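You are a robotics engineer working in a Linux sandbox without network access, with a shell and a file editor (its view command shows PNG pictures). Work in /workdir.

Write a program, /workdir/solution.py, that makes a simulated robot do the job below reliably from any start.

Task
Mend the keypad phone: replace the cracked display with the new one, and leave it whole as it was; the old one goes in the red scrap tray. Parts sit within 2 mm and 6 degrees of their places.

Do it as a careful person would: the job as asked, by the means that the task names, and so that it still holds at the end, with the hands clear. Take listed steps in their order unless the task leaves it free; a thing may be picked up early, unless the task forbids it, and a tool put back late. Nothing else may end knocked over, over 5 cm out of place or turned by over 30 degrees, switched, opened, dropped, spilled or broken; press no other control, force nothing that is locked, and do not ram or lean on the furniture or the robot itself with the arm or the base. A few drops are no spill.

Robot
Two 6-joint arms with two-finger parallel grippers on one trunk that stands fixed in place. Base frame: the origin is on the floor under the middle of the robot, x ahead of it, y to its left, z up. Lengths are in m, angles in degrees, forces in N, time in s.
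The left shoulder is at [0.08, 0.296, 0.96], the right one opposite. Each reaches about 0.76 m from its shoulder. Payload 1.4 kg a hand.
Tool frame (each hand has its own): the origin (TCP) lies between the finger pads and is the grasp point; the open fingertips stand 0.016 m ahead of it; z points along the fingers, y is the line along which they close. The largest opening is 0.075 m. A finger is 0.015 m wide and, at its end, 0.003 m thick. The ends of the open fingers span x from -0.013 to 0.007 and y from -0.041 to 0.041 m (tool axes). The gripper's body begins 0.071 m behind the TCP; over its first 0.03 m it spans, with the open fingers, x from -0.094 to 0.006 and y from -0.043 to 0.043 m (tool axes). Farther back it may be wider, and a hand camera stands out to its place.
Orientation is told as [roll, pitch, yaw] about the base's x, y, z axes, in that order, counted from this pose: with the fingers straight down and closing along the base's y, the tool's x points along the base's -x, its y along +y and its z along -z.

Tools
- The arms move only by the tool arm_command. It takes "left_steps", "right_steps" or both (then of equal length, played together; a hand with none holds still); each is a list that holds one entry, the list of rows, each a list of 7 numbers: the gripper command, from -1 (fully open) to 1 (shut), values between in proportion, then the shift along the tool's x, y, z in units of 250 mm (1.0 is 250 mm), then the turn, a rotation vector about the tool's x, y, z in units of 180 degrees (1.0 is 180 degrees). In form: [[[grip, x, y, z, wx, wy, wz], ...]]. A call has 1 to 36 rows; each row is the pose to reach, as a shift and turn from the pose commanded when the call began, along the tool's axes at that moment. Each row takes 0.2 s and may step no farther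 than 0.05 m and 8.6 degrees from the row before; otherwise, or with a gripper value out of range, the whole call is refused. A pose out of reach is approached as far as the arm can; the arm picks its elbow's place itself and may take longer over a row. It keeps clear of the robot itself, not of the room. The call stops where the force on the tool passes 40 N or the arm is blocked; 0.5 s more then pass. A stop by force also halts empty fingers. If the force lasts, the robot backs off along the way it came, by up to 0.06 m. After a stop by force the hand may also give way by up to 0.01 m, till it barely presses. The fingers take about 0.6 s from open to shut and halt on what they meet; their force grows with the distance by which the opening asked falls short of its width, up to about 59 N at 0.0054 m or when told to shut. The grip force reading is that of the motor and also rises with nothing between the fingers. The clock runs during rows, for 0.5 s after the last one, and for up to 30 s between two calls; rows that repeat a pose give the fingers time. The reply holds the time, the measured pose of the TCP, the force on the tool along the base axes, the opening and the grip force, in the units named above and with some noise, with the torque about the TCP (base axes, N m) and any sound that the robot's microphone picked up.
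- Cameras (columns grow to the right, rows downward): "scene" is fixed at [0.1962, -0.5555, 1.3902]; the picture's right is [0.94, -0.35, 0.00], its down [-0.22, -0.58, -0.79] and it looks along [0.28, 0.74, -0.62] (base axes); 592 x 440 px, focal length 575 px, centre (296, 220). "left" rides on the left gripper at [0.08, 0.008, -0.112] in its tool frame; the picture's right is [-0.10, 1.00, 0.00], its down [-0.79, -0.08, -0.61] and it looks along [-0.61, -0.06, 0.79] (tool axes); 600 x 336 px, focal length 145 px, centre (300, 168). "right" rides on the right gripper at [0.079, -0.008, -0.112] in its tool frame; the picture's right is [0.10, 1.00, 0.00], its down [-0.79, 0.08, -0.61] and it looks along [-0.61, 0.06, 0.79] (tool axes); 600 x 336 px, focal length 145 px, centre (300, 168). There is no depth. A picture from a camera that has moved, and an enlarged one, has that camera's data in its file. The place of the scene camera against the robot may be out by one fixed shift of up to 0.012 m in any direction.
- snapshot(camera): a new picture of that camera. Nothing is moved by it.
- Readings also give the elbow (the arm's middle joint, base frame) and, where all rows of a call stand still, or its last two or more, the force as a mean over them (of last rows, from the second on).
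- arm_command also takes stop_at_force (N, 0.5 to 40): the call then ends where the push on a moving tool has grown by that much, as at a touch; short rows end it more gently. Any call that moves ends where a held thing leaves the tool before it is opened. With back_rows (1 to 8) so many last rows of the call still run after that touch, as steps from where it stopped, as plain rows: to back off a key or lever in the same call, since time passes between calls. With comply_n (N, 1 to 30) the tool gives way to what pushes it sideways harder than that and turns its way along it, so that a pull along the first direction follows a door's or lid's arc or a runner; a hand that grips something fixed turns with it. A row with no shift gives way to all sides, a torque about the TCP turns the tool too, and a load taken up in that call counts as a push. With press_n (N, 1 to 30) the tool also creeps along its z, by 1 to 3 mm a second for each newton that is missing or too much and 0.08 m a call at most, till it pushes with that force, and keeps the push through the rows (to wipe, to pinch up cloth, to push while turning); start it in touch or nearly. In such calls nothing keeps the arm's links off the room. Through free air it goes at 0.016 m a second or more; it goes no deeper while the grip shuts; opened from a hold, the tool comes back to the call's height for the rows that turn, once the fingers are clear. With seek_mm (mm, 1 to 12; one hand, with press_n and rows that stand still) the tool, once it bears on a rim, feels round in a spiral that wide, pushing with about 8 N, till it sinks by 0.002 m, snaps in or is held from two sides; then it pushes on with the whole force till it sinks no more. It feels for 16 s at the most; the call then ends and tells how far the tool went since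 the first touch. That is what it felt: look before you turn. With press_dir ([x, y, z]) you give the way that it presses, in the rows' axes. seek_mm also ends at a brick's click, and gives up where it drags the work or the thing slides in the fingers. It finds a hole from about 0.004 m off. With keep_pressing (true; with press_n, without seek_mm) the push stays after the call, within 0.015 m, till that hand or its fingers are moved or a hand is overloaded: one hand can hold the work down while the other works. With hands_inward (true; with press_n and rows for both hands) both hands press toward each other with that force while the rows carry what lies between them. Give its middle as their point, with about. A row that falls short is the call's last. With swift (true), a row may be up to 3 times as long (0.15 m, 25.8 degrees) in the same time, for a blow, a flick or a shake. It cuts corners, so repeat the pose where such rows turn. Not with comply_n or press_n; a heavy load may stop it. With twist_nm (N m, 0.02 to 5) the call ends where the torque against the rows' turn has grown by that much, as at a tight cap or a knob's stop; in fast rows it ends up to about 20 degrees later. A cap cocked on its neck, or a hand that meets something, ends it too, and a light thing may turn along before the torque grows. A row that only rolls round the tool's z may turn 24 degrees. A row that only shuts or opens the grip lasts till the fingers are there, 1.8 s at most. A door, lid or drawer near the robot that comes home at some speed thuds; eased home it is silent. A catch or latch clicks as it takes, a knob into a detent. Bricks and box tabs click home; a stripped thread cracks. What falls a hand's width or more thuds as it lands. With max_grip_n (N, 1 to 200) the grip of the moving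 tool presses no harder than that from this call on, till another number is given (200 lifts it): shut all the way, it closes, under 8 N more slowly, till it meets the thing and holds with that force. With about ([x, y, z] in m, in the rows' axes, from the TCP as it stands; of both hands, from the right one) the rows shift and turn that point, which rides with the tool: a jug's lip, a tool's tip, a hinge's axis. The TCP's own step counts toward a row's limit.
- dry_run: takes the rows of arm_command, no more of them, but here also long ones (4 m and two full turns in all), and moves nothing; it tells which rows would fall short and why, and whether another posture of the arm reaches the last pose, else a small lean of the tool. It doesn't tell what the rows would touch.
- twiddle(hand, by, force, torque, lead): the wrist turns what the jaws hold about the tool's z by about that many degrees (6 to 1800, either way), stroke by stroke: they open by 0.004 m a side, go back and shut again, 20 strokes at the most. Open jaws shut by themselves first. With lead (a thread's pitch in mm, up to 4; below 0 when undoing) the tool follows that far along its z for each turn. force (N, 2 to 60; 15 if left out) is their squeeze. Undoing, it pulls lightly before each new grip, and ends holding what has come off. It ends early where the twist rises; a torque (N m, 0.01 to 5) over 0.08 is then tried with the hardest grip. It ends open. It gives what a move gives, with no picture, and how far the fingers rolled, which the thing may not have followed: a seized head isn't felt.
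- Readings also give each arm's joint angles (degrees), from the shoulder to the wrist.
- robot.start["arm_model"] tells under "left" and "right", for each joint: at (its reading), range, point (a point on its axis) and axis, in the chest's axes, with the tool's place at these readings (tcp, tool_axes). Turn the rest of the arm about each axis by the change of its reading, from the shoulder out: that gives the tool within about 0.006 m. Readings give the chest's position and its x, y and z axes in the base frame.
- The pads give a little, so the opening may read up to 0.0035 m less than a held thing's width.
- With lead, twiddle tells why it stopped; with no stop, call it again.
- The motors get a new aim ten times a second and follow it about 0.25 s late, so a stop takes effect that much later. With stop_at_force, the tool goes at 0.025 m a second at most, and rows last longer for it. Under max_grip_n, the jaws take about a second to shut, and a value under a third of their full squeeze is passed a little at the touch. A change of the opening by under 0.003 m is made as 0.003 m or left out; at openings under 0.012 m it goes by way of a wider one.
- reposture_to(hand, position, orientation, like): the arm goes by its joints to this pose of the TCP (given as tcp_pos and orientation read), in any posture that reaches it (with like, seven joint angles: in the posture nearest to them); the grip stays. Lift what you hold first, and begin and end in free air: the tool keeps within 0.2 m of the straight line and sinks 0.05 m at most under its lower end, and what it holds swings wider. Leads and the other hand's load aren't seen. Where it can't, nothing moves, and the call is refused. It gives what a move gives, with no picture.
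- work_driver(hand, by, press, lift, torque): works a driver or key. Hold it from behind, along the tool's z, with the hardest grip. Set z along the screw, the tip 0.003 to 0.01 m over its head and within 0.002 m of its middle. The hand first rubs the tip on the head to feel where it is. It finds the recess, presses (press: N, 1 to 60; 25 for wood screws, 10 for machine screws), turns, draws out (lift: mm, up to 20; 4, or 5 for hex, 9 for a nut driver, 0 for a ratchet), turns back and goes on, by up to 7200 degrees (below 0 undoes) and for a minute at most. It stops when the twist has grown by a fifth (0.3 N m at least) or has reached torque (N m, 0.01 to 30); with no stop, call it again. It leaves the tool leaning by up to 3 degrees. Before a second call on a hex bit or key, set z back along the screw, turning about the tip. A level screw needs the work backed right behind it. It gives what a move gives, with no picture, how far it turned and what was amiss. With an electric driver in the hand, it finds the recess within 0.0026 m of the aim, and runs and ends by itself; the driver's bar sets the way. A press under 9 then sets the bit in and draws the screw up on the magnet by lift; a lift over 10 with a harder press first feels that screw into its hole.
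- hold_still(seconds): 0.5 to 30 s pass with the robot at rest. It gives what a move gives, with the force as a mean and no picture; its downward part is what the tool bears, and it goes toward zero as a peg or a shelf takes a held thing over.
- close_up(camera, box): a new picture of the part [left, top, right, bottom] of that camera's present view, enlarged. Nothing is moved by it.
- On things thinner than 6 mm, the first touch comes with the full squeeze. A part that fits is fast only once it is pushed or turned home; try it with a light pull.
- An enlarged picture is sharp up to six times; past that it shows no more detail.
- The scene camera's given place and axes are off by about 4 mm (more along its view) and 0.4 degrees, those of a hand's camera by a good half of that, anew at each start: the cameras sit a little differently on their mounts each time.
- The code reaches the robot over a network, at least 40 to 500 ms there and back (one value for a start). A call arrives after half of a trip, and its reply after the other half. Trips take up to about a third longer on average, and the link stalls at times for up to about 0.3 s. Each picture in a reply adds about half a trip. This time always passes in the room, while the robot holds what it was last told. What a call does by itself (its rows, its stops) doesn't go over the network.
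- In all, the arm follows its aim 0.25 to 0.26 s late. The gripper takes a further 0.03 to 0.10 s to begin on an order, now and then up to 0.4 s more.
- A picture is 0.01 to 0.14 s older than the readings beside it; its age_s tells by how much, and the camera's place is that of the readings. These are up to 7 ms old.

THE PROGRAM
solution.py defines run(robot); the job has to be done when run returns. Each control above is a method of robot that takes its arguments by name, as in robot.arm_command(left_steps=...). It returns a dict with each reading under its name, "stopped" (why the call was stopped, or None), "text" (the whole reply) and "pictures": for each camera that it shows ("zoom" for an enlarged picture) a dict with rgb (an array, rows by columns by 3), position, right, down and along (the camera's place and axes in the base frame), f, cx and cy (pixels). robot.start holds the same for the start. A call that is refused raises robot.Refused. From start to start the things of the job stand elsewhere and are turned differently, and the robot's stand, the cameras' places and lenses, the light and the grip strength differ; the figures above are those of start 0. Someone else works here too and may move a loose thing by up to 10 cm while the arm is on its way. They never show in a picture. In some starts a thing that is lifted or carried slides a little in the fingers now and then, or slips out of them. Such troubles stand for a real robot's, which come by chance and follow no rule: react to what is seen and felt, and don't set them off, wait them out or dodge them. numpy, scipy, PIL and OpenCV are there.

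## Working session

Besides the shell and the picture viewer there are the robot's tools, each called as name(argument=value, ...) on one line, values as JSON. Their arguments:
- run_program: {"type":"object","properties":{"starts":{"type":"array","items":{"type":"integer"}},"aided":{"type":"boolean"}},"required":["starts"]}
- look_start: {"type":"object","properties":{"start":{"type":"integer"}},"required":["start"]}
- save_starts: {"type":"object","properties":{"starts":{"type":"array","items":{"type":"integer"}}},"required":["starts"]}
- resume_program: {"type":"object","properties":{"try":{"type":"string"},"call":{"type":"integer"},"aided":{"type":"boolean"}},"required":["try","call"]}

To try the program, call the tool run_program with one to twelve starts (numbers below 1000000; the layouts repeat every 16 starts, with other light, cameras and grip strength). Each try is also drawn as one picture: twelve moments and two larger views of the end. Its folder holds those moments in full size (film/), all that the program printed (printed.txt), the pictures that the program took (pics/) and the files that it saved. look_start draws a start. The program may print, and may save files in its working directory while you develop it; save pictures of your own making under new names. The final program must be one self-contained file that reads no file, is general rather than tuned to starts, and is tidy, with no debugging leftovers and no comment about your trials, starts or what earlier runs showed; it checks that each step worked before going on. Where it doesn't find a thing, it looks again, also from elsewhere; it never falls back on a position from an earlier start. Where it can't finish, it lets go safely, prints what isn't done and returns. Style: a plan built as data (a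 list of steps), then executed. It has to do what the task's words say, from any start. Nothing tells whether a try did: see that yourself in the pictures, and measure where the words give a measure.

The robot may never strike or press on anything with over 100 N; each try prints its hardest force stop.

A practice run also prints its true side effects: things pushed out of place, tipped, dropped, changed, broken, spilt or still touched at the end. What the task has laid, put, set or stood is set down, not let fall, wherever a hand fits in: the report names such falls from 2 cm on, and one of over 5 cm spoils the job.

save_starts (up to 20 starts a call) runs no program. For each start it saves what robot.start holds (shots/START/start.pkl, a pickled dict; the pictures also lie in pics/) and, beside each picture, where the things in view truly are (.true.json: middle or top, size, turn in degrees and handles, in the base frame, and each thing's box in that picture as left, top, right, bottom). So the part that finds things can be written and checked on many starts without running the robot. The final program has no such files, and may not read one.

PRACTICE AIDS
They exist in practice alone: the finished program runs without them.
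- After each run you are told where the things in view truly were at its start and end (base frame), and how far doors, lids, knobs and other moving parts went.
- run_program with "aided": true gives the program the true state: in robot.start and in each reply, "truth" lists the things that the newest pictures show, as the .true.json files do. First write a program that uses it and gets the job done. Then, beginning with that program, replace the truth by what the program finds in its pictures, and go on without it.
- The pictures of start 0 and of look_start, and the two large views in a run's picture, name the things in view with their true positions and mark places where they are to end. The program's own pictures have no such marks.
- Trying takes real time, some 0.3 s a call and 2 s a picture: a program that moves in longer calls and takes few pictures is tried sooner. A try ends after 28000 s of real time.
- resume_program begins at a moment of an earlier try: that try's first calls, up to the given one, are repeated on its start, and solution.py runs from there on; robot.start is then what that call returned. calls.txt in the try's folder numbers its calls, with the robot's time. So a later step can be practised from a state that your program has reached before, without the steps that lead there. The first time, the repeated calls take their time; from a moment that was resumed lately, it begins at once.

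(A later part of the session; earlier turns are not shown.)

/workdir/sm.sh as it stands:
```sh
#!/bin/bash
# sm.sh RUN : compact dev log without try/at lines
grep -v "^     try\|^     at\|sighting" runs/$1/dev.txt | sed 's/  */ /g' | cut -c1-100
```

run_program(starts=[162,163,164,165,166,167,168,169,171,172,173,174])

```text
start 162: the program ran to its end; ended at 611 s after 446 calls; force stops 0; side effects: none; picture: runs/063_start162/film.png
truly, at the start (base frame, m): new display middle [0.278, 0.222, 0.755], turned -68.0 degrees; keypad middle [0.4, 0.06, 0.775], turned -90.0 degrees; keypad phone body middle [0.4, 0.085, 0.766], turned -90.0 degrees; steel retainer middle [0.4, 0.104, 0.772], turned -90.0 degrees; blue front cover middle [0.4, 0.085, 0.774], turned -90.0 degrees; yellow guard middle [0.4, 0.138, 0.773], turned -90.0 degrees; yellow guard middle [0.4, 0.032, 0.773], turned -90.0 degrees; cracked display middle [0.4, 0.109, 0.771], turned -90.0 degrees; red scrap tray inside top [0.42, -0.215, 0.744], turned -90.0 degrees; display rest board middle [0.278, 0.222, 0.746], turned -72.0 degrees; red scrap tray middle [0.42, -0.215, 0.751], turned -90.0 degrees; phone repair leaflet middle [0.578, 0.081, 0.873], turned -87.0 degrees
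truly, at the end (base frame, m): new display middle [0.4, 0.109, 0.771], turned -90.0 degrees; keypad middle [0.4, 0.06, 0.775], turned -90.0 degrees; keypad phone body middle [0.4, 0.085, 0.766], turned -90.0 degrees; steel retainer middle [0.4, 0.104, 0.772], turned -90.0 degrees; blue front cover middle [0.4, 0.085, 0.774], turned -90.0 degrees; yellow guard middle [0.4, 0.138, 0.773], turned -90.0 degrees; yellow guard middle [0.4, 0.032, 0.773], turned -91.0 degrees; cracked display middle [0.42, -0.216, 0.746], turned -90.0 degrees; red scrap tray inside top [0.42, -0.215, 0.744], turned -90.0 degrees; display rest board middle [0.278, 0.222, 0.746], turned -72.0 degrees; aluminium plunger middle [0.296, -0.541, 0.781], turned -90.0 degrees; aluminium plunger middle [0.352, -0.541, 0.781], turned -90.0 degrees; green cartridge middle [0.408, -0.541, 0.789], turned -90.0 degrees; red scrap tray middle [0.42, -0.215, 0.751], turned -90.0 degrees; aluminium plunger middle [0.296, -0.593, 0.781], turned -90.0 degrees; aluminium plunger middle [0.352, -0.593, 0.781], turned -90.0 degrees

start 163: the program ran to its end; ended at 646 s after 462 calls; force stops 0; side effects: none; picture: runs/063_start163/film.png
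truly, at the start (base frame, m): new display middle [0.274, 0.233, 0.755], turned -69.0 degrees; keypad middle [0.4, 0.01, 0.775], turned -90.0 degrees; keypad phone body middle [0.4, 0.035, 0.766], turned -90.0 degrees; steel retainer middle [0.4, 0.054, 0.772], turned -90.0 degrees; blue front cover middle [0.4, 0.035, 0.774], turned -90.0 degrees; yellow guard middle [0.4, 0.088, 0.773], turned -90.0 degrees; yellow guard middle [0.4, -0.018, 0.773], turned -90.0 degrees; cracked display middle [0.4, 0.059, 0.771], turned -90.0 degrees; red scrap tray inside top [0.42, -0.265, 0.744], turned -90.0 degrees; display rest board middle [0.274, 0.233, 0.746], turned -73.0 degrees; red scrap tray middle [0.42, -0.265, 0.751], turned -90.0 degrees; phone repair leaflet middle [0.557, 0.075, 0.873], turned -89.0 degrees
truly, at the end (base frame, m): new display middle [0.4, 0.059, 0.771], turned -90.0 degrees; keypad middle [0.4, 0.01, 0.775], turned -90.0 degrees; keypad phone body middle [0.4, 0.035, 0.766], turned -90.0 degrees; blue front cover middle [0.4, 0.035, 0.774], turned -90.0 degrees; yellow guard middle [0.4, 0.088, 0.773], turned -90.0 degrees; yellow guard middle [0.4, -0.018, 0.773], turned -90.0 degrees; cracked display middle [0.42, -0.265, 0.746], turned -90.0 degrees; red scrap tray inside top [0.42, -0.265, 0.744], turned -90.0 degrees; display rest board middle [0.274, 0.233, 0.746], turned -73.0 degrees; red scrap tray middle [0.42, -0.265, 0.751], turned -90.0 degrees; aluminium plunger middle [0.296, -0.591, 0.781], turned -90.0 degrees; aluminium plunger middle [0.352, -0.591, 0.781], turned -90.0 degrees; green cartridge middle [0.408, -0.591, 0.789], turned -90.0 degrees; aluminium plunger middle [0.296, -0.643, 0.781], turned -90.0 degrees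; aluminium plunger middle [0.352, -0.643, 0.781], turned -90.0 degrees; blue cartridge middle [0.464, -0.591, 0.789], turned -90.0 degrees
Trouble in scrap cracked display: the fingers missed the cracked display

start 164: the program ran to its end; ended at 952 s after 623 calls; force stops 0; side effects: none; picture: runs/063_start164/film.png
truly, at the start (base frame, m): new display middle [0.509, 0.215, 0.755], turned -119.0 degrees; keypad middle [0.5, 0.01, 0.775], turned -90.0 degrees; keypad phone body middle [0.5, 0.035, 0.766], turned -90.0 degrees; steel retainer middle [0.5, 0.054, 0.772], turned -90.0 degrees; blue front cover middle [0.5, 0.035, 0.774], turned -90.0 degrees; yellow guard middle [0.5, 0.088, 0.773], turned -90.0 degrees; yellow guard middle [0.5, -0.018, 0.773], turned -90.0 degrees; cracked display middle [0.5, 0.059, 0.771], turned -90.0 degrees; red scrap tray inside top [0.52, -0.265, 0.744], turned -90.0 degrees; display rest board middle [0.509, 0.215, 0.746], turned -123.0 degrees; red scrap tray middle [0.52, -0.265, 0.751], turned -90.0 degrees; phone repair leaflet middle [0.688, 0.001, 0.873], turned -90.0 degrees
truly, at the end (base frame, m): new display middle [0.5, 0.059, 0.771], turned -90.0 degrees; keypad middle [0.5, 0.01, 0.775], turned -90.0 degrees; keypad phone body middle [0.5, 0.035, 0.766], turned -90.0 degrees; blue front cover middle [0.5, 0.035, 0.774], turned -90.0 degrees; yellow guard middle [0.5, 0.088, 0.773], turned -90.0 degrees; yellow guard middle [0.5, -0.018, 0.773], turned -91.0 degrees; cracked display middle [0.522, -0.265, 0.746], turned -90.0 degrees; red scrap tray inside top [0.523, -0.265, 0.744], turned -90.0 degrees; aluminium plunger middle [0.396, -0.591, 0.781], turned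 -90.0 degrees; red scrap tray middle [0.523, -0.265, 0.751], turned -90.0 degrees; aluminium plunger middle [0.452, -0.591, 0.781], turned -90.0 degrees; display rest board middle [0.509, 0.215, 0.746], turned -123.0 degrees; aluminium plunger middle [0.396, -0.643, 0.781], turned -90.0 degrees; green cartridge middle [0.508, -0.591, 0.789], turned -90.0 degrees; aluminium plunger middle [0.452, -0.643, 0.781], turned -90.0 degrees; cartridge board middle [0.48, -0.615, 0.749], turned -90.0 degrees
Trouble in put on cover: the cover would not go into its seat

start 165: the program ran to its end; ended at 931 s after 640 calls; force stops 0; side effects: none; picture: runs/063_start165/film.png
truly, at the start (base frame, m): new display middle [0.389, 0.213, 0.755], turned -91.0 degrees; keypad middle [0.45, -0.04, 0.775], turned -90.0 degrees; keypad phone body middle [0.45, -0.015, 0.766], turned -90.0 degrees; blue front cover middle [0.45, -0.015, 0.774], turned -90.0 degrees; yellow guard middle [0.45, 0.038, 0.773], turned -90.0 degrees; yellow guard middle [0.45, -0.068, 0.773], turned -90.0 degrees; cracked display middle [0.45, 0.009, 0.771], turned -90.0 degrees; red scrap tray inside top [0.47, -0.315, 0.744], turned -90.0 degrees; display rest board middle [0.389, 0.213, 0.746], turned -95.0 degrees; phone repair leaflet middle [0.612, -0.005, 0.873], turned -92.0 degrees; red scrap tray middle [0.47, -0.315, 0.751], turned -90.0 degrees
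truly, at the end (base frame, m): new display middle [0.45, 0.009, 0.771], turned -90.0 degrees; keypad middle [0.45, -0.04, 0.775], turned -90.0 degrees; keypad phone body middle [0.45, -0.015, 0.766], turned -90.0 degrees; steel retainer middle [0.45, 0.004, 0.772], turned -90.0 degrees; blue front cover middle [0.45, -0.015, 0.774], turned -90.0 degrees; yellow guard middle [0.45, 0.038, 0.773], turned -90.0 degrees; yellow guard middle [0.45, -0.068, 0.773], turned -90.0 degrees; cracked display middle [0.471, -0.315, 0.746], turned -90.0 degrees; red scrap tray inside top [0.47, -0.315, 0.744], turned -90.0 degrees; display rest board middle [0.389, 0.213, 0.746], turned -95.0 degrees; red scrap tray middle [0.47, -0.315, 0.751], turned -90.0 degrees; aluminium plunger middle [0.346, -0.641, 0.781], turned -90.0 degrees; aluminium plunger middle [0.402, -0.641, 0.781], turned -90.0 degrees; green cartridge middle [0.458, -0.641, 0.789], turned -90.0 degrees; aluminium plunger middle [0.346, -0.693, 0.781], turned -90.0 degrees; aluminium plunger middle [0.402, -0.693, 0.781], turned -90.0 degrees
Trouble in scrap cracked display: the fingers missed the cracked display
Trouble in scrap cracked display: the fingers missed the cracked display
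Trouble in scrap cracked display: the fingers missed the cracked display

start 166: the program ran to its end; ended at 774 s after 503 calls; force stops 0; side effects: none; picture: runs/063_start166/film.png
truly, at the start (base frame, m): new display middle [0.402, 0.251, 0.755], turned -102.0 degrees; keypad middle [0.5, 0.11, 0.775], turned -90.0 degrees; keypad phone body middle [0.5, 0.135, 0.766], turned -90.0 degrees; blue front cover middle [0.5, 0.135, 0.774], turned -90.0 degrees; yellow guard middle [0.5, 0.188, 0.773], turned -90.0 degrees; yellow guard middle [0.5, 0.082, 0.773], turned -90.0 degrees; cracked display middle [0.5, 0.159, 0.771], turned -90.0 degrees; red scrap tray inside top [0.52, -0.165, 0.744], turned -90.0 degrees; display rest board middle [0.402, 0.251, 0.746], turned -106.0 degrees; red scrap tray middle [0.52, -0.165, 0.751], turned -90.0 degrees; phone repair leaflet middle [0.671, 0.146, 0.873], turned -92.0 degrees
truly, at the end (base frame, m): new display middle [0.5, 0.159, 0.771], turned -90.0 degrees; keypad middle [0.5, 0.11, 0.775], turned -90.0 degrees; keypad phone body middle [0.5, 0.135, 0.766], turned -90.0 degrees; steel retainer middle [0.5, 0.155, 0.772], turned -90.0 degrees; blue front cover middle [0.5, 0.135, 0.774], turned -90.0 degrees; yellow guard middle [0.5, 0.188, 0.773], turned -90.0 degrees; yellow guard middle [0.5, 0.082, 0.773], turned -90.0 degrees; cracked display middle [0.521, -0.165, 0.746], turned -90.0 degrees; red scrap tray inside top [0.52, -0.165, 0.744], turned -90.0 degrees; aluminium plunger middle [0.396, -0.491, 0.781], turned -90.0 degrees; display rest board middle [0.402, 0.251, 0.746], turned -106.0 degrees; aluminium plunger middle [0.452, -0.491, 0.781], turned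 -90.0 degrees; aluminium plunger middle [0.396, -0.543, 0.781], turned -90.0 degrees; aluminium plunger middle [0.452, -0.543, 0.781], turned -90.0 degrees; green cartridge middle [0.508, -0.491, 0.789], turned -90.0 degrees; cartridge board middle [0.48, -0.515, 0.749], turned -90.0 degrees

start 167: the program ran to its end; ended at 627 s after 447 calls; force stops 0; side effects: none; picture: runs/063_start167/film.png
truly, at the start (base frame, m): new display middle [0.393, 0.247, 0.755], turned -89.0 degrees; keypad middle [0.4, 0.01, 0.775], turned -90.0 degrees; keypad phone body middle [0.4, 0.035, 0.766], turned -90.0 degrees; steel retainer middle [0.4, 0.055, 0.772], turned -90.0 degrees; blue front cover middle [0.4, 0.035, 0.774], turned -90.0 degrees; yellow guard middle [0.4, 0.088, 0.773], turned -90.0 degrees; yellow guard middle [0.4, -0.018, 0.773], turned -90.0 degrees; cracked display middle [0.4, 0.059, 0.771], turned -90.0 degrees; red scrap tray inside top [0.42, -0.265, 0.744], turned -90.0 degrees; display rest board middle [0.393, 0.247, 0.746], turned -93.0 degrees; phone repair leaflet middle [0.575, 0.058, 0.873], turned -91.0 degrees; red scrap tray middle [0.42, -0.265, 0.751], turned -90.0 degrees
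truly, at the end (base frame, m): new display middle [0.4, 0.059, 0.771], turned -90.0 degrees; keypad middle [0.4, 0.01, 0.775], turned -90.0 degrees; keypad phone body middle [0.4, 0.035, 0.766], turned -90.0 degrees; steel retainer middle [0.4, 0.055, 0.772], turned -90.0 degrees; blue front cover middle [0.4, 0.035, 0.774], turned -90.0 degrees; yellow guard middle [0.4, 0.088, 0.773], turned -90.0 degrees; yellow guard middle [0.4, -0.018, 0.773], turned -90.0 degrees; cracked display middle [0.42, -0.264, 0.746], turned -90.0 degrees; red scrap tray inside top [0.42, -0.265, 0.744], turned -90.0 degrees; display rest board middle [0.393, 0.247, 0.746], turned -93.0 degrees; red scrap tray middle [0.42, -0.265, 0.751], turned -90.0 degrees; aluminium plunger middle [0.296, -0.591, 0.781], turned -90.0 degrees; aluminium plunger middle [0.352, -0.591, 0.781], turned -90.0 degrees; green cartridge middle [0.408, -0.591, 0.789], turned -90.0 degrees; aluminium plunger middle [0.296, -0.643, 0.781], turned -90.0 degrees; aluminium plunger middle [0.352, -0.643, 0.781], turned -90.0 degrees

start 168: the program ran to its end; ended at 732 s after 531 calls; force stops 0; side effects: none; picture: runs/063_start168/film.png
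truly, at the start (base frame, m): new display middle [0.344, 0.187, 0.755], turned -70.0 degrees; keypad middle [0.45, 0.06, 0.775], turned -90.0 degrees; keypad phone body middle [0.45, 0.085, 0.766], turned -90.0 degrees; blue front cover middle [0.45, 0.085, 0.774], turned -90.0 degrees; yellow guard middle [0.45, 0.138, 0.773], turned -90.0 degrees; yellow guard middle [0.45, 0.032, 0.773], turned -90.0 degrees; cracked display middle [0.45, 0.109, 0.771], turned -90.0 degrees; red scrap tray inside top [0.47, -0.215, 0.744], turned -90.0 degrees; display rest board middle [0.344, 0.187, 0.746], turned -74.0 degrees; red scrap tray middle [0.47, -0.215, 0.751], turned -90.0 degrees; phone repair leaflet middle [0.618, 0.11, 0.873], turned -94.0 degrees
truly, at the end (base frame, m): new display middle [0.45, 0.109, 0.771], turned -90.0 degrees; keypad middle [0.45, 0.06, 0.775], turned -90.0 degrees; keypad phone body middle [0.45, 0.085, 0.766], turned -90.0 degrees; steel retainer middle [0.45, 0.105, 0.772], turned -90.0 degrees; blue front cover middle [0.45, 0.085, 0.774], turned -90.0 degrees; yellow guard middle [0.45, 0.138, 0.773], turned -90.0 degrees; yellow guard middle [0.45, 0.032, 0.773], turned -90.0 degrees; cracked display middle [0.472, -0.214, 0.746], turned -90.0 degrees; red scrap tray inside top [0.47, -0.215, 0.744], turned -90.0 degrees; aluminium plunger middle [0.346, -0.541, 0.781], turned -90.0 degrees; display rest board middle [0.344, 0.187, 0.746], turned -74.0 degrees; aluminium plunger middle [0.402, -0.541, 0.781], turned -90.0 degrees; aluminium plunger middle [0.346, -0.593, 0.781], turned -90.0 degrees; green cartridge middle [0.458, -0.541, 0.789], turned -90.0 degrees; aluminium plunger middle [0.402, -0.593, 0.781], turned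 -90.0 degrees; red scrap tray middle [0.47, -0.215, 0.751], turned -90.0 degrees
Trouble in take off cover: the fingers could not get round the cover

start 169: the program ran to its end; ended at 1956 s after 515 calls; force stops 0; side effects: none; picture: runs/063_start169/film.png
truly, at the start (base frame, m): new display middle [0.38, 0.249, 0.755], turned -54.0 degrees; keypad middle [0.4, 0.01, 0.775], turned -90.0 degrees; keypad phone body middle [0.4, 0.035, 0.766], turned -90.0 degrees; blue front cover middle [0.4, 0.035, 0.774], turned -90.0 degrees; yellow guard middle [0.4, 0.088, 0.773], turned -90.0 degrees; yellow guard middle [0.4, -0.018, 0.773], turned -90.0 degrees; cracked display middle [0.4, 0.059, 0.771], turned -90.0 degrees; red scrap tray inside top [0.42, -0.265, 0.744], turned -90.0 degrees; display rest board middle [0.38, 0.249, 0.746], turned -58.0 degrees; phone repair leaflet middle [0.578, 0.035, 0.873], turned -86.0 degrees; red scrap tray middle [0.42, -0.265, 0.751], turned -90.0 degrees
truly, at the end (base frame, m): new display middle [0.38, 0.249, 0.755], turned -54.0 degrees; keypad middle [0.401, 0.079, 0.779], turned -91.0 degrees; keypad phone body middle [0.402, 0.103, 0.77], turned -91.0 degrees; blue front cover middle [0.402, 0.103, 0.777], turned -91.0 degrees; yellow guard middle [0.403, 0.156, 0.777], turned -91.0 degrees; yellow guard middle [0.401, 0.05, 0.777], turned -91.0 degrees; cracked display middle [0.402, 0.128, 0.775], turned -91.0 degrees; red scrap tray inside top [0.42, -0.265, 0.744], turned -90.0 degrees; display rest board middle [0.38, 0.249, 0.746], turned -58.0 degrees; red scrap tray middle [0.42, -0.265, 0.751], turned -90.0 degrees; aluminium plunger middle [0.296, -0.591, 0.781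], turned -90.0 degrees; aluminium plunger middle [0.352, -0.591, 0.781], turned -90.0 degrees; green cartridge middle [0.408, -0.591, 0.789], turned -90.0 degrees; aluminium plunger middle [0.296, -0.643, 0.781], turned -90.0 degrees; blue cartridge middle [0.464, -0.591, 0.789], turned -90.0 degrees; aluminium plunger middle [0.352, -0.643, 0.781], turned -90.0 degrees
Trouble in take off top guard: the top guard was not where it had been
Trouble in take off top guard: the top guard was not found
Trouble in take off top guard: the top guard was not found
Trouble in take off top guard: the top guard was not where it had been
Trouble in take off top guard: the top guard was not found
Trouble in take off top guard: the top guard was not found
Trouble in take off top guard: the top guard was not found
Trouble in take off top guard: the top guard was not found
Trouble in take off top guard: the top guard was not found
Trouble in take off top guard: there is no room to put the top guard down
Not done: take off top guard; take off bottom guard; take off cover; take off keypad; take off retainer; scrap cracked display; put on new display; put on retainer; put on keypad; put on cover; put on top guard; put on bottom guard; check cover; withdraw

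start 171: the program ran to its end; ended at 743 s after 490 calls; force stops 0; side effects: none; picture: runs/063_start171/film.png
truly, at the start (base frame, m): new display middle [0.344, 0.187, 0.755], turned -89.0 degrees; keypad middle [0.45, 0.01, 0.775], turned -90.0 degrees; keypad phone body middle [0.45, 0.035, 0.766], turned -90.0 degrees; blue front cover middle [0.45, 0.035, 0.774], turned -90.0 degrees; yellow guard middle [0.45, 0.088, 0.773], turned -90.0 degrees; yellow guard middle [0.45, -0.018, 0.773], turned -90.0 degrees; cracked display middle [0.45, 0.059, 0.771], turned -90.0 degrees; red scrap tray inside top [0.47, -0.265, 0.744], turned -90.0 degrees; display rest board middle [0.344, 0.187, 0.746], turned -93.0 degrees; red scrap tray middle [0.47, -0.265, 0.751], turned -90.0 degrees; phone repair leaflet middle [0.628, 0.09, 0.873], turned -84.0 degrees
truly, at the end (base frame, m): new display middle [0.45, 0.059, 0.771], turned -90.0 degrees; keypad middle [0.45, 0.01, 0.775], turned -90.0 degrees; keypad phone body middle [0.45, 0.035, 0.766], turned -90.0 degrees; blue front cover middle [0.45, 0.035, 0.774], turned -90.0 degrees; yellow guard middle [0.45, 0.088, 0.773], turned -90.0 degrees; yellow guard middle [0.45, -0.018, 0.773], turned -90.0 degrees; cracked display middle [0.468, -0.265, 0.746], turned -90.0 degrees; red scrap tray inside top [0.47, -0.265, 0.744], turned -90.0 degrees; display rest board middle [0.344, 0.187, 0.746], turned -93.0 degrees; aluminium plunger middle [0.346, -0.591, 0.781], turned -90.0 degrees; red scrap tray middle [0.47, -0.265, 0.751], turned -90.0 degrees; aluminium plunger middle [0.402, -0.591, 0.781], turned -90.0 degrees; green cartridge middle [0.458, -0.591, 0.789],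 turned -90.0 degrees; aluminium plunger middle [0.346, -0.643, 0.781], turned -90.0 degrees; aluminium plunger middle [0.402, -0.643, 0.781], turned -90.0 degrees; cartridge board middle [0.43, -0.615, 0.749], turned -90.0 degrees

start 172: the program ran to its end; ended at 749 s after 508 calls; force stops 0; side effects: none; picture: runs/063_start172/film.png
truly, at the start (base frame, m): new display middle [0.538, 0.374, 0.755], turned -86.0 degrees; keypad middle [0.55, 0.11, 0.775], turned -90.0 degrees; keypad phone body middle [0.55, 0.135, 0.766], turned -90.0 degrees; blue front cover middle [0.55, 0.135, 0.774], turned -90.0 degrees; yellow guard middle [0.55, 0.188, 0.773], turned -90.0 degrees; yellow guard middle [0.55, 0.082, 0.773], turned -90.0 degrees; cracked display middle [0.55, 0.159, 0.771], turned -90.0 degrees; red scrap tray inside top [0.57, -0.165, 0.744], turned -90.0 degrees; display rest board middle [0.538, 0.374, 0.746], turned -90.0 degrees; red scrap tray middle [0.57, -0.165, 0.751], turned -90.0 degrees; phone repair leaflet middle [0.727, 0.186, 0.873], turned -94.0 degrees
truly, at the end (base frame, m): new display middle [0.55, 0.159, 0.771], turned -90.0 degrees; keypad middle [0.55, 0.11, 0.775], turned -90.0 degrees; keypad phone body middle [0.55, 0.135, 0.766], turned -90.0 degrees; steel retainer middle [0.55, 0.155, 0.772], turned -90.0 degrees; blue front cover middle [0.55, 0.135, 0.774], turned -90.0 degrees; yellow guard middle [0.55, 0.188, 0.773], turned -90.0 degrees; yellow guard middle [0.55, 0.082, 0.773], turned -90.0 degrees; cracked display middle [0.576, -0.164, 0.746], turned 0.0 degrees; red scrap tray inside top [0.57, -0.165, 0.744], turned -90.0 degrees; aluminium plunger middle [0.446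, -0.491, 0.781], turned -90.0 degrees; aluminium plunger middle [0.446, -0.543, 0.781], turned -90.0 degrees; aluminium plunger middle [0.502, -0.491, 0.781], turned -90.0 degrees; display rest board middle [0.538, 0.374, 0.746], turned -90.0 degrees; aluminium plunger middle [0.502, -0.543, 0.781], turned -90.0 degrees; green cartridge middle [0.558, -0.491, 0.789], turned -90.0 degrees; cartridge board middle [0.53, -0.515, 0.749], turned -90.0 degrees

start 173: the program ran to its end; ended at 743 s after 501 calls; force stops 0; side effects: none; picture: runs/063_start173/film.png
truly, at the start (base frame, m): new display middle [0.406, 0.118, 0.755], turned -91.0 degrees; keypad middle [0.45, -0.09, 0.775], turned -90.0 degrees; keypad phone body middle [0.45, -0.065, 0.766], turned -90.0 degrees; blue front cover middle [0.45, -0.065, 0.774], turned -90.0 degrees; yellow guard middle [0.45, -0.012, 0.773], turned -90.0 degrees; yellow guard middle [0.45, -0.118, 0.773], turned -90.0 degrees; cracked display middle [0.45, -0.041, 0.771], turned -90.0 degrees; red scrap tray inside top [0.47, -0.365, 0.744], turned -90.0 degrees; display rest board middle [0.406, 0.118, 0.746], turned -95.0 degrees; red scrap tray middle [0.47, -0.365, 0.751], turned -90.0 degrees; phone repair leaflet middle [0.635, -0.049, 0.873], turned -90.0 degrees
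truly, at the end (base frame, m): new display middle [0.45, -0.041, 0.771], turned -90.0 degrees; keypad middle [0.45, -0.09, 0.775], turned -90.0 degrees; keypad phone body middle [0.45, -0.065, 0.766], turned -90.0 degrees; steel retainer middle [0.45, -0.046, 0.772], turned -90.0 degrees; blue front cover middle [0.45, -0.065, 0.774], turned -90.0 degrees; yellow guard middle [0.45, -0.012, 0.773], turned -90.0 degrees; yellow guard middle [0.45, -0.118, 0.773], turned -90.0 degrees; cracked display middle [0.47, -0.366, 0.746], turned -90.0 degrees; red scrap tray inside top [0.47, -0.365, 0.744], turned -90.0 degrees; red scrap tray middle [0.47, -0.365, 0.751], turned -90.0 degrees; display rest board middle [0.406, 0.118, 0.746], turned -95.0 degrees; aluminium plunger middle [0.346, -0.691, 0.781], turned -90.0 degrees; aluminium plunger middle [0.402, -0.691, 0.781], turned -90.0 degrees; green cartridge middle [0.458, -0.691, 0.789], turned -90.0 degrees; aluminium plunger middle [0.346, -0.743, 0.781], turned -90.0 degrees; aluminium plunger middle [0.402, -0.743, 0.781], turned -90.0 degrees
Trouble in scrap cracked display: the fingers could not get round the cracked display
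Trouble in put on new display: the new display slipped out of the fingers

start 174: the program ran to its end; ended at 687 s after 452 calls; force stops 0; side effects: none; picture: runs/063_start174/film.png
truly, at the start (base frame, m): new display middle [0.308, 0.246, 0.755], turned -105.0 degrees; keypad middle [0.4, 0.06, 0.775], turned -90.0 degrees; keypad phone body middle [0.4, 0.085, 0.766], turned -90.0 degrees; blue front cover middle [0.4, 0.085, 0.774], turned -90.0 degrees; yellow guard middle [0.4, 0.138, 0.773], turned -90.0 degrees; yellow guard middle [0.4, 0.032, 0.773], turned -90.0 degrees; cracked display middle [0.4, 0.109, 0.771], turned -90.0 degrees; red scrap tray inside top [0.42, -0.215, 0.744], turned -90.0 degrees; display rest board middle [0.308, 0.246, 0.746], turned -109.0 degrees; phone repair leaflet middle [0.575, 0.095, 0.873], turned -84.0 degrees; red scrap tray middle [0.42, -0.215, 0.751], turned -90.0 degrees
truly, at the end (base frame, m): new display middle [0.4, 0.109, 0.771], turned -90.0 degrees; keypad middle [0.4, 0.06, 0.775], turned -90.0 degrees; keypad phone body middle [0.4, 0.085, 0.766], turned -90.0 degrees; steel retainer middle [0.4, 0.104, 0.772], turned -90.0 degrees; blue front cover middle [0.4, 0.085, 0.774], turned -90.0 degrees; yellow guard middle [0.4, 0.138, 0.773], turned -90.0 degrees; yellow guard middle [0.4, 0.032, 0.773], turned -90.0 degrees; cracked display middle [0.42, -0.215, 0.746], turned -90.0 degrees; red scrap tray inside top [0.42, -0.215, 0.744], turned -90.0 degrees; display rest board middle [0.308, 0.246, 0.746], turned -109.0 degrees; aluminium plunger middle [0.296, -0.541, 0.781], turned -90.0 degrees; aluminium plunger middle [0.352, -0.541, 0.781], turned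 -90.0 degrees; green cartridge middle [0.408, -0.541, 0.789], turned -90.0 degrees; aluminium plunger middle [0.296, -0.593, 0.781], turned -90.0 degrees; red scrap tray middle [0.42, -0.215, 0.751], turned -90.0 degrees; aluminium plunger middle [0.352, -0.593, 0.781], turned -90.0 degrees
Trouble in put on keypad: the keypad was not where it had been
```

```bash
cd /workdir && ./sm.sh 063_start169 | head -60; ls runs/063_start169; head -40 runs/063_start169/calls.txt | cut -c1-160
```

```text
find_phone 0 0.0 0
take_bearings 4 5.2 1
 eye 78.5 5.7 -107.3 -28.4 -31.4 91.8 0.87
find board jig -170 -40 7 9.8 3
 found board -214.8 -19.1 0.0 0.0 0.0 32.2 False
find new display board 0 0 11 15.0 5
 found new display -214.8 -20.2 13.0 0.0 0.0 36.2 False
find tray jig 280 0 15 20.6 6
 found tray 309.1 25.4 0.0 0.0 0.0 0.1 False
make_room 19 28.6 10
 spot cover left 0.0 -100.0 0.0 0.0 0.0 0.0 4.0
 spot bottom guard right 120.0 0.0 0.0 0.0 0.0 0.0 5.7
 spot keypad left 100.0 -100.0 0.0 0.0 0.0 0.0 5.0
 spot top guard left -120.0 0.0 0.0 0.0 0.0 0.0 2.7
 spot retainer left -110.0 -90.0 0.0 0.0 0.0 0.0 5.0
take_off top guard 28 45.7 15
 carry top guard left 0.0 0.0 0.0 0.0
 grip 57.5 0.0 0.0 -1.0 -0.3 0.0 0.2
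 pull -15.9 46 popsnappop
 held -0.1 0.1 0.2 0.1 -0.3 -0.2 0.9
 jig not seen 0.37
 BODY? 0.37
 held -0.0 0.0 -0.0 0.0 0.0 -0.0 0.93
 down 0 -0.5 1.3 9.1 0.1 0.3 0.2 -1.7 1.6 12.8
 not seen top guard 0.31 74 6.3 -3.6 0.2 -0.1 0.0 -1.4
 not seen top guard 0.35 66 6.4 5.9 0.2 -0.3 0.0 -1.7
 askew -61.4 8.2 -25.9 -1.1 -0.1 -1.8 0.3 0.0
Trouble in take off top guard: the top guard was not where it had been
take_off top guard 59 98.7 20
 not seen top guard 0.68 86 1.0 0.0 0.1 -0.1 -0.2 -1.4
 not seen top guard 0.65 81 0.8 10.2 0.0 -0.0 0.1 -1.4
 strewn -119.4 3.1 29.8 0.5 -1.5 -1.2 0.92 107 29.5
 strewn -119.4 3.1 29.8 -2.4 -0.8 178.8 0.92 107 29.5
 strewn -119.4 3.2 29.5 -2.1 -1.2 178.9 0.91 105 29.0
 strewn -119.4 3.2 29.5 0.8 -1.3 -1.1 0.91 105 29.0
 strewn -119.4 3.3 29.5 1.5 -1.2 -1.0 0.89 103 28.6
 strewn -119.4 3.3 29.5 -1.9 -2.4 179.0 0.89 103 28.6
 strewn -118.9 3.4 30.1 6.6 -4.1 -0.5 0.99 81 26.4
 strewn -118.9 3.4 30.1 -6.4 -10.4 179.1 0.99 81 26.4
 strewn -119.4 3.2 29.6 0.8 -1.5 -1.2 0.98 104 29.0
 strewn -119.4 3.2 29.6 -2.3 -1.3 178.8 0.98 104 29.0
 strewn -119.4 2.9 30.2 -0.6 -1.6 -1.3 0.98 103 29.8
 strewn -119.4 2.9 30.2 -2.4 0.9 178.6 0.98 103 29.8
 strewn -117.2 10.0 15.9 13.0 -2.0 0.5 0.83 90 9.2
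 strewn -117.2 10.0 15.9 3.2 20.3 -178.3 0.83 90 9.2
 strewn -115.1 14.2 3.1 -1.7 -1.8 -1.5 0.69 66 2.1
 strewn -115.1 14.2 3.1 -2.9 2.6 178.5 0.69 66 2.1
 strewn -119.1 4.0 30.3 12.6 -3.4 0.1 0.97 142 23.7
 strewn -113.8 4.2 31.0 -42.5 -21.7 170.5 0.88 113 21.7
 strewn -119.5 3.0 30.0 -0.1 -1.1 -1.3 0.91 106 29.8
 strewn -122.4 3.4 30.4 6.7 12.5 0.5 0.89 108 26.0
 strewn -123.3 -0.3 48.0 2.2 159.1 11.0 0.89 98 29.8
 strewn -120.4 3.0 48.2 2.5 172.7 -12.2 0.93 77 30.3
 strewn -120.4 3.0 48.2 171.6 -2.5 10.3 0.93 77 30.3
 strewn -117.9 5.1 29.9 17.9 -8.3 0.1 0.84 74 20.3
 strewn -117.9 4.0 27.7 -11.1 -1.5 178.5 0.95 128 26.6
 strewn -119.5 3.2 29.5 0.9 -0.9 -1.2 0.98 104 29.0
 strewn -114.2 5.3 26.3 -35.8 -13.7 173.8 0.91 96 19.9
 strewn -120.5 2.9 48.9 2.7 172.4 -13.1 0.95 76 30.6
 strewn -120.5 2.9 48.9 171.0 -2.6 10.6 0.95 76 30.6
calls.txt
dev.txt
film
film.png
log.pkl
pics
printed.txt
solution.py
1 3.1 s arm_command
2 5.2 s arm_command
3 5.7 s snapshot
4 6.8 s close_up
5 9.8 s arm_command
6 10.2 s close_up
7 11.0 s close_up
8 15.0 s arm_command
9 15.4 s close_up
10 17.4 s close_up
11 18.1 s close_up
12 20.6 s arm_command
13 21.0 s close_up
14 22.1 s close_up
15 22.8 s close_up
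16 28.6 s arm_command
17 28.9 s close_up
18 32.1 s close_up
19 32.9 s close_up
20 36.3 s arm_command
21 36.7 s close_up
22 38.9 s snapshot
23 41.4 s arm_command
24 41.8 s close_up
25 42.7 s snapshot
26 45.7 s arm_command
27 46.2 s close_up
28 47.2 s snapshot
29 53.9 s arm_command
30 54.2 s close_up
31 56.8 s arm_command
32 57.2 s close_up
33 60.5 s arm_command
34 62.3 s arm_command
35 62.8 s close_up
36 66.6 s arm_command
37 67.9 s arm_command
38 69.2 s arm_command
39 70.5 s arm_command
40 71.9 s arm_command
```

View /workdir/runs/063_start169/film.png

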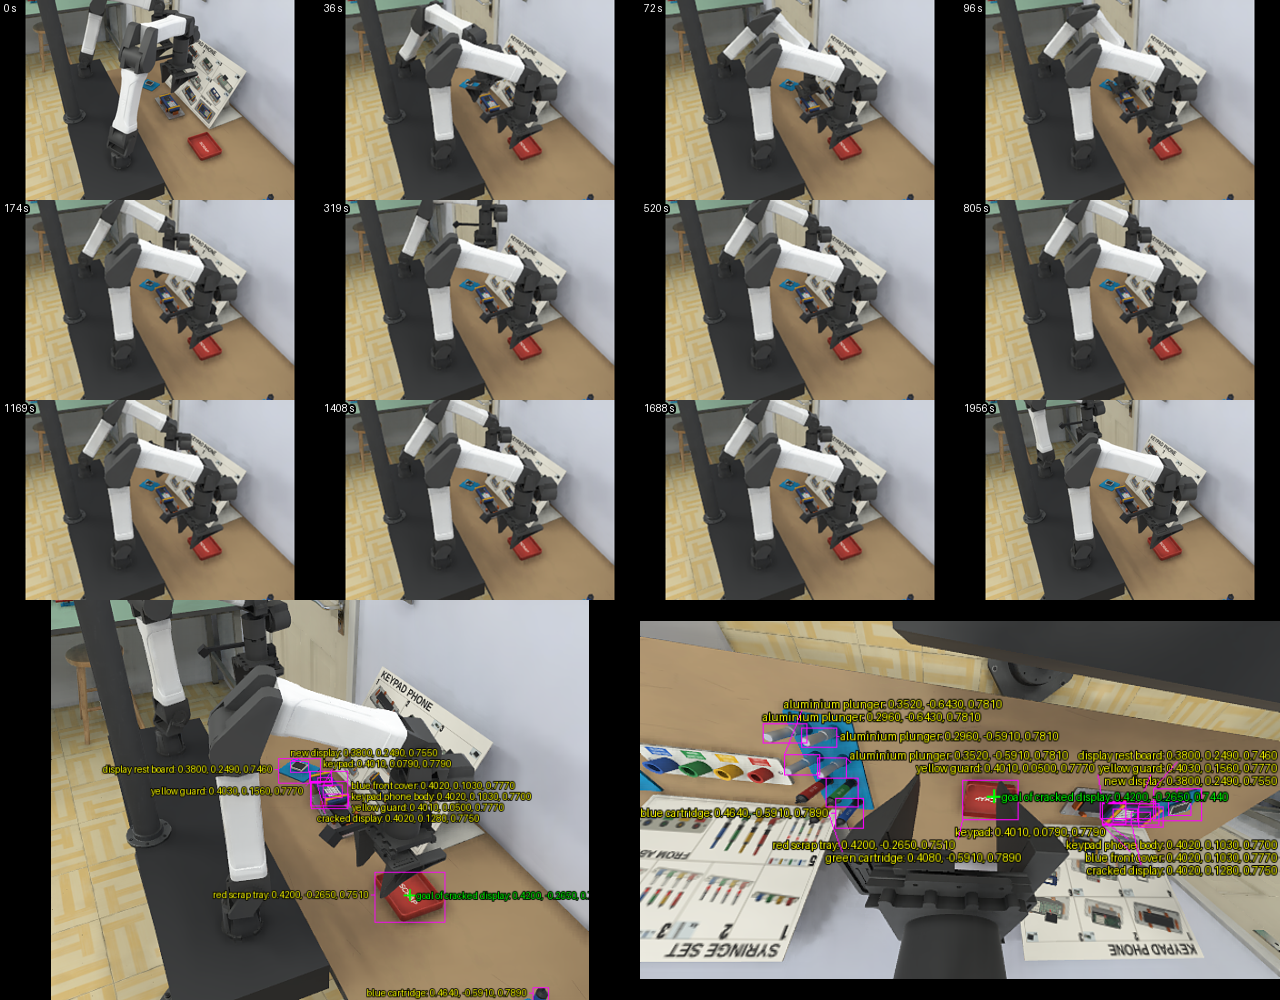

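```bash
cd /workdir && python3 lg.py 063_start169 34 56; cat lg.py; cat pc.py; ls runs/063_start169/pics | head -60
```

```text
34 arm_ l 4 | [0.4018, 0.0833, 0.7829] [-0.3, -1.7, -93.2] [-0.6, -0.7, 0.7] 0.0669  
36 arm_ l 7 max_grip_n=30 | [0.4017, 0.0835, 0.7828] [-0.3, -1.7, -93.2] [-1.1, -0.3, 1.8] 0.0575  
37 arm_ l 2 | [0.4016, 0.0841, 0.7836] [-0.4, -1.6, -93.3] [0.5, -0.9, -0.8] 0.0575  
38 arm_ l 2 | [0.4012, 0.0844, 0.7839] [-0.5, -1.5, -93.3] [-0.3, -0.6, -2.6] 0.0575  
39 arm_ l 2 | [0.4006, 0.0845, 0.7842] [-0.6, -1.5, -93.3] [-0.2, -0.9, -1.6] 0.0575 pop 
40 arm_ l 2 | [0.4005, 0.0843, 0.7847] [-0.6, -1.5, -93.3] [-0.1, 0.2, -7.0] 0.0575 snap 
41 arm_ l 2 | [0.4006, 0.0845, 0.7848] [-0.6, -1.5, -93.3] [0.8, -0.2, -8.7] 0.0575  
42 arm_ l 2 | [0.4007, 0.0846, 0.7851] [-0.7, -1.6, -93.3] [-1.5, 0.0, -10.5] 0.0575  
43 arm_ l 2 | [0.4005, 0.0846, 0.7854] [-0.7, -1.6, -93.3] [-0.2, -0.2, -13.5] 0.0575  
44 arm_ l 2 | [0.4006, 0.0846, 0.7856] [-0.8, -1.7, -93.3] [-2.0, 0.6, -15.9] 0.0575  
45 arm_ l 2 | [0.3992, 0.0864, 0.8173] [-1.2, -1.4, -93.3] [-0.2, 0.8, -2.5] 0.0575 pop 
46 arm_ l 3 | [0.3982, 0.0871, 0.8196] [-1.6, -1.0, -93.3] [0.0, -0.7, -2.9] 0.0575  
49 arm_ l 4 | [0.4012, 0.1501, 0.8202] [0.0, -1.2, -93.2] [4.1, -3.2, -1.9] 0.0575  
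51 arm_ l 10 | [0.4034, 0.1509, 0.778] [0.2, -0.9, -93.1] [0.3, 1.3, 7.1] 0.0575  
52 arm_ l 12 | [0.4027, 0.1507, 0.7653] [0.1, -1.0, -93.1] [-0.8, 1.1, 9.8] 0.0575  
53 arm_ l 3 | [0.4029, 0.1511, 0.7649] [0.1, -1.0, -93.1] [-1.7, 1.6, 12.8] 0.0575  
54 arm_ l 4 | [0.403, 0.151, 0.7661] [0.1, -1.0, -93.1] [0.3, 0.4, 6.4] 0.0575  
55 arm_ l 4 | [0.4027, 0.1515, 0.7642] [0.3, -1.1, -93.1] [-0.6, 0.4, 2.5] 0.075  
56 arm_ l 7 | [0.401, 0.1523, 0.7874] [0.2, -1.4, -93.2] [-0.7, 0.7, -1.5] 0.075  
import pickle,sys,glob,numpy as np,cv2
from PIL import Image
np.set_printoptions(suppress=True,linewidth=200,precision=2)
def load(run): return pickle.load(open(glob.glob('runs/'+run)[0]+'/log.pkl','rb'))
class Lazy(dict):
    def __missing__(s,k): return np.array(Image.open(s['file']).convert('RGB'))
def notes(run,kind):
    st,log=load(run);out=[];last=None;k=0
    files=sorted((f for f in glob.glob(glob.glob('runs/'+run)[0]+'/pics/*.png') if '/000_' not in f),key=lambda f:int(f.split('/')[-1].split('_')[0]))
    files=iter(files[len(files)-sum(n in('close_up','snapshot') for n,_,_ in log):])
    for n,kw,r in log:
        k+=n!='note'
        if n in('close_up','snapshot'): last=Lazy(list(r['pictures'].values())[0],file=next(files),truth=r.get('truth'))
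        if n=='note' and kw[0]==kind: out.append((k,last,*kw[1:]))
    return out
def sheet(ims,f='m.png',cols=3,s=1):
    ims=[cv2.resize(i,None,fx=s,fy=s,interpolation=cv2.INTER_AREA if s<1 else cv2.INTER_CUBIC) for i in ims]
    while len(ims)%cols: ims.append(ims[0]*0)
    Image.fromarray(np.vstack([np.hstack(ims[i:i+cols]) for i in range(0,len(ims),cols)])).save(f)
if __name__=='__main__':
    st,log=load(sys.argv[1]);a,b=int(sys.argv[2]),int(sys.argv[3]);i=0
    for n,kw,r in log:
        if n=='note': continue
        i+=1
        if a<=i<=b and 'clock' in r:
            s='left' if 'left_steps' in kw or kw.get('hand')=='left' else 'right'
            print(i,n[:4],s[0],len(kw.get(s+'_steps',[[]])[0]),*[f'{k}={v}' for k,v in kw.items() if k.endswith(('_n','mm','force'))],'|',r[s+'_tcp_pos'],r[s+'_orientation'],r[s+'_force'],r[s+'_grip_width'],r.get('heard',''),(r['stopped'] or '')[:80])
from lg import *
def pics(run):
    st,log=load(run)
    files=sorted((f for f in glob.glob(glob.glob('runs/'+run)[0]+'/pics/*.png') if '/000_' not in f),key=lambda f:int(f.split('/')[-1].split('_')[0]))
    files=iter(files[len(files)-sum(n in('close_up','snapshot') for n,_,_ in log):]);k=0;out={}
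    for n,kw,r in log:
        k+=n!='note'
        if n in('close_up','snapshot'): out[k]=Lazy(list(r['pictures'].values())[0],file=next(files),kw=kw)
    return out
if __name__=='__main__':
    P=pics(sys.argv[1]);ks=[k for k in map(int,sys.argv[2:]) if k in P]
    ims=[cv2.resize(P[k]['rgb'],(600,336)) for k in ks]
    for k,i in zip(ks,ims): cv2.putText(i,str(k),(4,20),0,.7,(255,255,0),2)
    sheet(ims,'m.png',3 if len(ims)>4 else 2,.8 if len(ims)>6 else 1)
000_left.json
000_left.png
000_right.json
000_right.png
000_scene.json
000_scene.png
004_left.json
004_left.png
005_zoom.json
005_zoom.png
007_zoom.json
007_zoom.png
008_zoom.json
008_zoom.png
011_zoom.json
011_zoom.png
012_zoom.json
012_zoom.png
014_zoom.json
014_zoom.png
016_zoom.json
016_zoom.png
017_zoom.json
017_zoom.png
018_zoom.json
018_zoom.png
022_zoom.json
022_zoom.png
023_zoom.json
023_zoom.png
024_zoom.json
024_zoom.png
027_zoom.json
027_zoom.png
028_left.json
028_left.png
031_zoom.json
031_zoom.png
032_left.json
032_left.png
034_zoom.json
034_zoom.png
035_left.json
035_left.png
039_zoom.json
039_zoom.png
041_zoom.json
041_zoom.png
045_zoom.json
045_zoom.png
060_zoom.json
060_zoom.png
061_zoom.json
061_zoom.png
064_zoom.json
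064_zoom.png
073_zoom.json
073_zoom.png
074_zoom.json
074_zoom.png
```

```bash
cd /workdir; for r in runs/063_*; do echo $r $(grep "pull" $r/dev.txt | head -7 | awk '{printf "%s/%s/%s  ", $2,$3,$4}'); done
```

```text
runs/063_start162 -6.3/21/pop -2.6/16/pop -8.6/26/pop -1.1/16/ -10.1/26/pop -2.2/16/ -2.2/21/
runs/063_start163 -3.5/21/pop -3.4/21/pop -10.5/31/pop -1.2/16/ -5.4/21/pop -1.6/16/ -4.1/11/
runs/063_start164 -4.4/21/pop -3.1/21/pop -7.1/26/pop -2.3/26/ -6.9/26/pop -1.2/16/ -1.5/16/
runs/063_start165 -4.0/21/pop -2.4/16/pop -6.2/26/pop -1.5/16/ -6.2/21/pop 0.0/6/ -1.9/16/
runs/063_start166 -4.5/21/pop -6.6/26/pop -6.5/26/pop -2.1/21/ -9.1/31/pop -2.1/21/ -1.7/21/
runs/063_start167 -6.1/21/pop -3.8/21/pop -10.1/36/pop -1.2/16/ -12.2/31/pop -1.7/21/ -1.5/16/
runs/063_start168 -5.9/21/pop -5.1/26/pop -7.2/26/pop -2.0/21/ -9.0/31/pop -1.5/21/ -1.9/16/
runs/063_start169 -15.9/46/popsnappop
runs/063_start171 -5.0/21/pop -5.2/21/pop -12.5/41/popsnappop -0.2/11/ -6.1/21/pop -1.0/21/ -1.5/21/
runs/063_start172 -3.3/21/pop -2.5/21/pop -7.4/26/pop -1.0/16/ -5.7/21/pop -1.0/11/ -1.9/26/
runs/063_start173 -3.4/21/pop -4.3/21/pop -8.1/26/pop -2.5/21/ -6.7/26/pop -1.7/21/ -1.8/21/
runs/063_start174 -3.8/21/pop -3.9/21/pop -6.9/21/pop -1.6/16/ -8.1/26/pop -1.3/16/ -1.8/16/
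```

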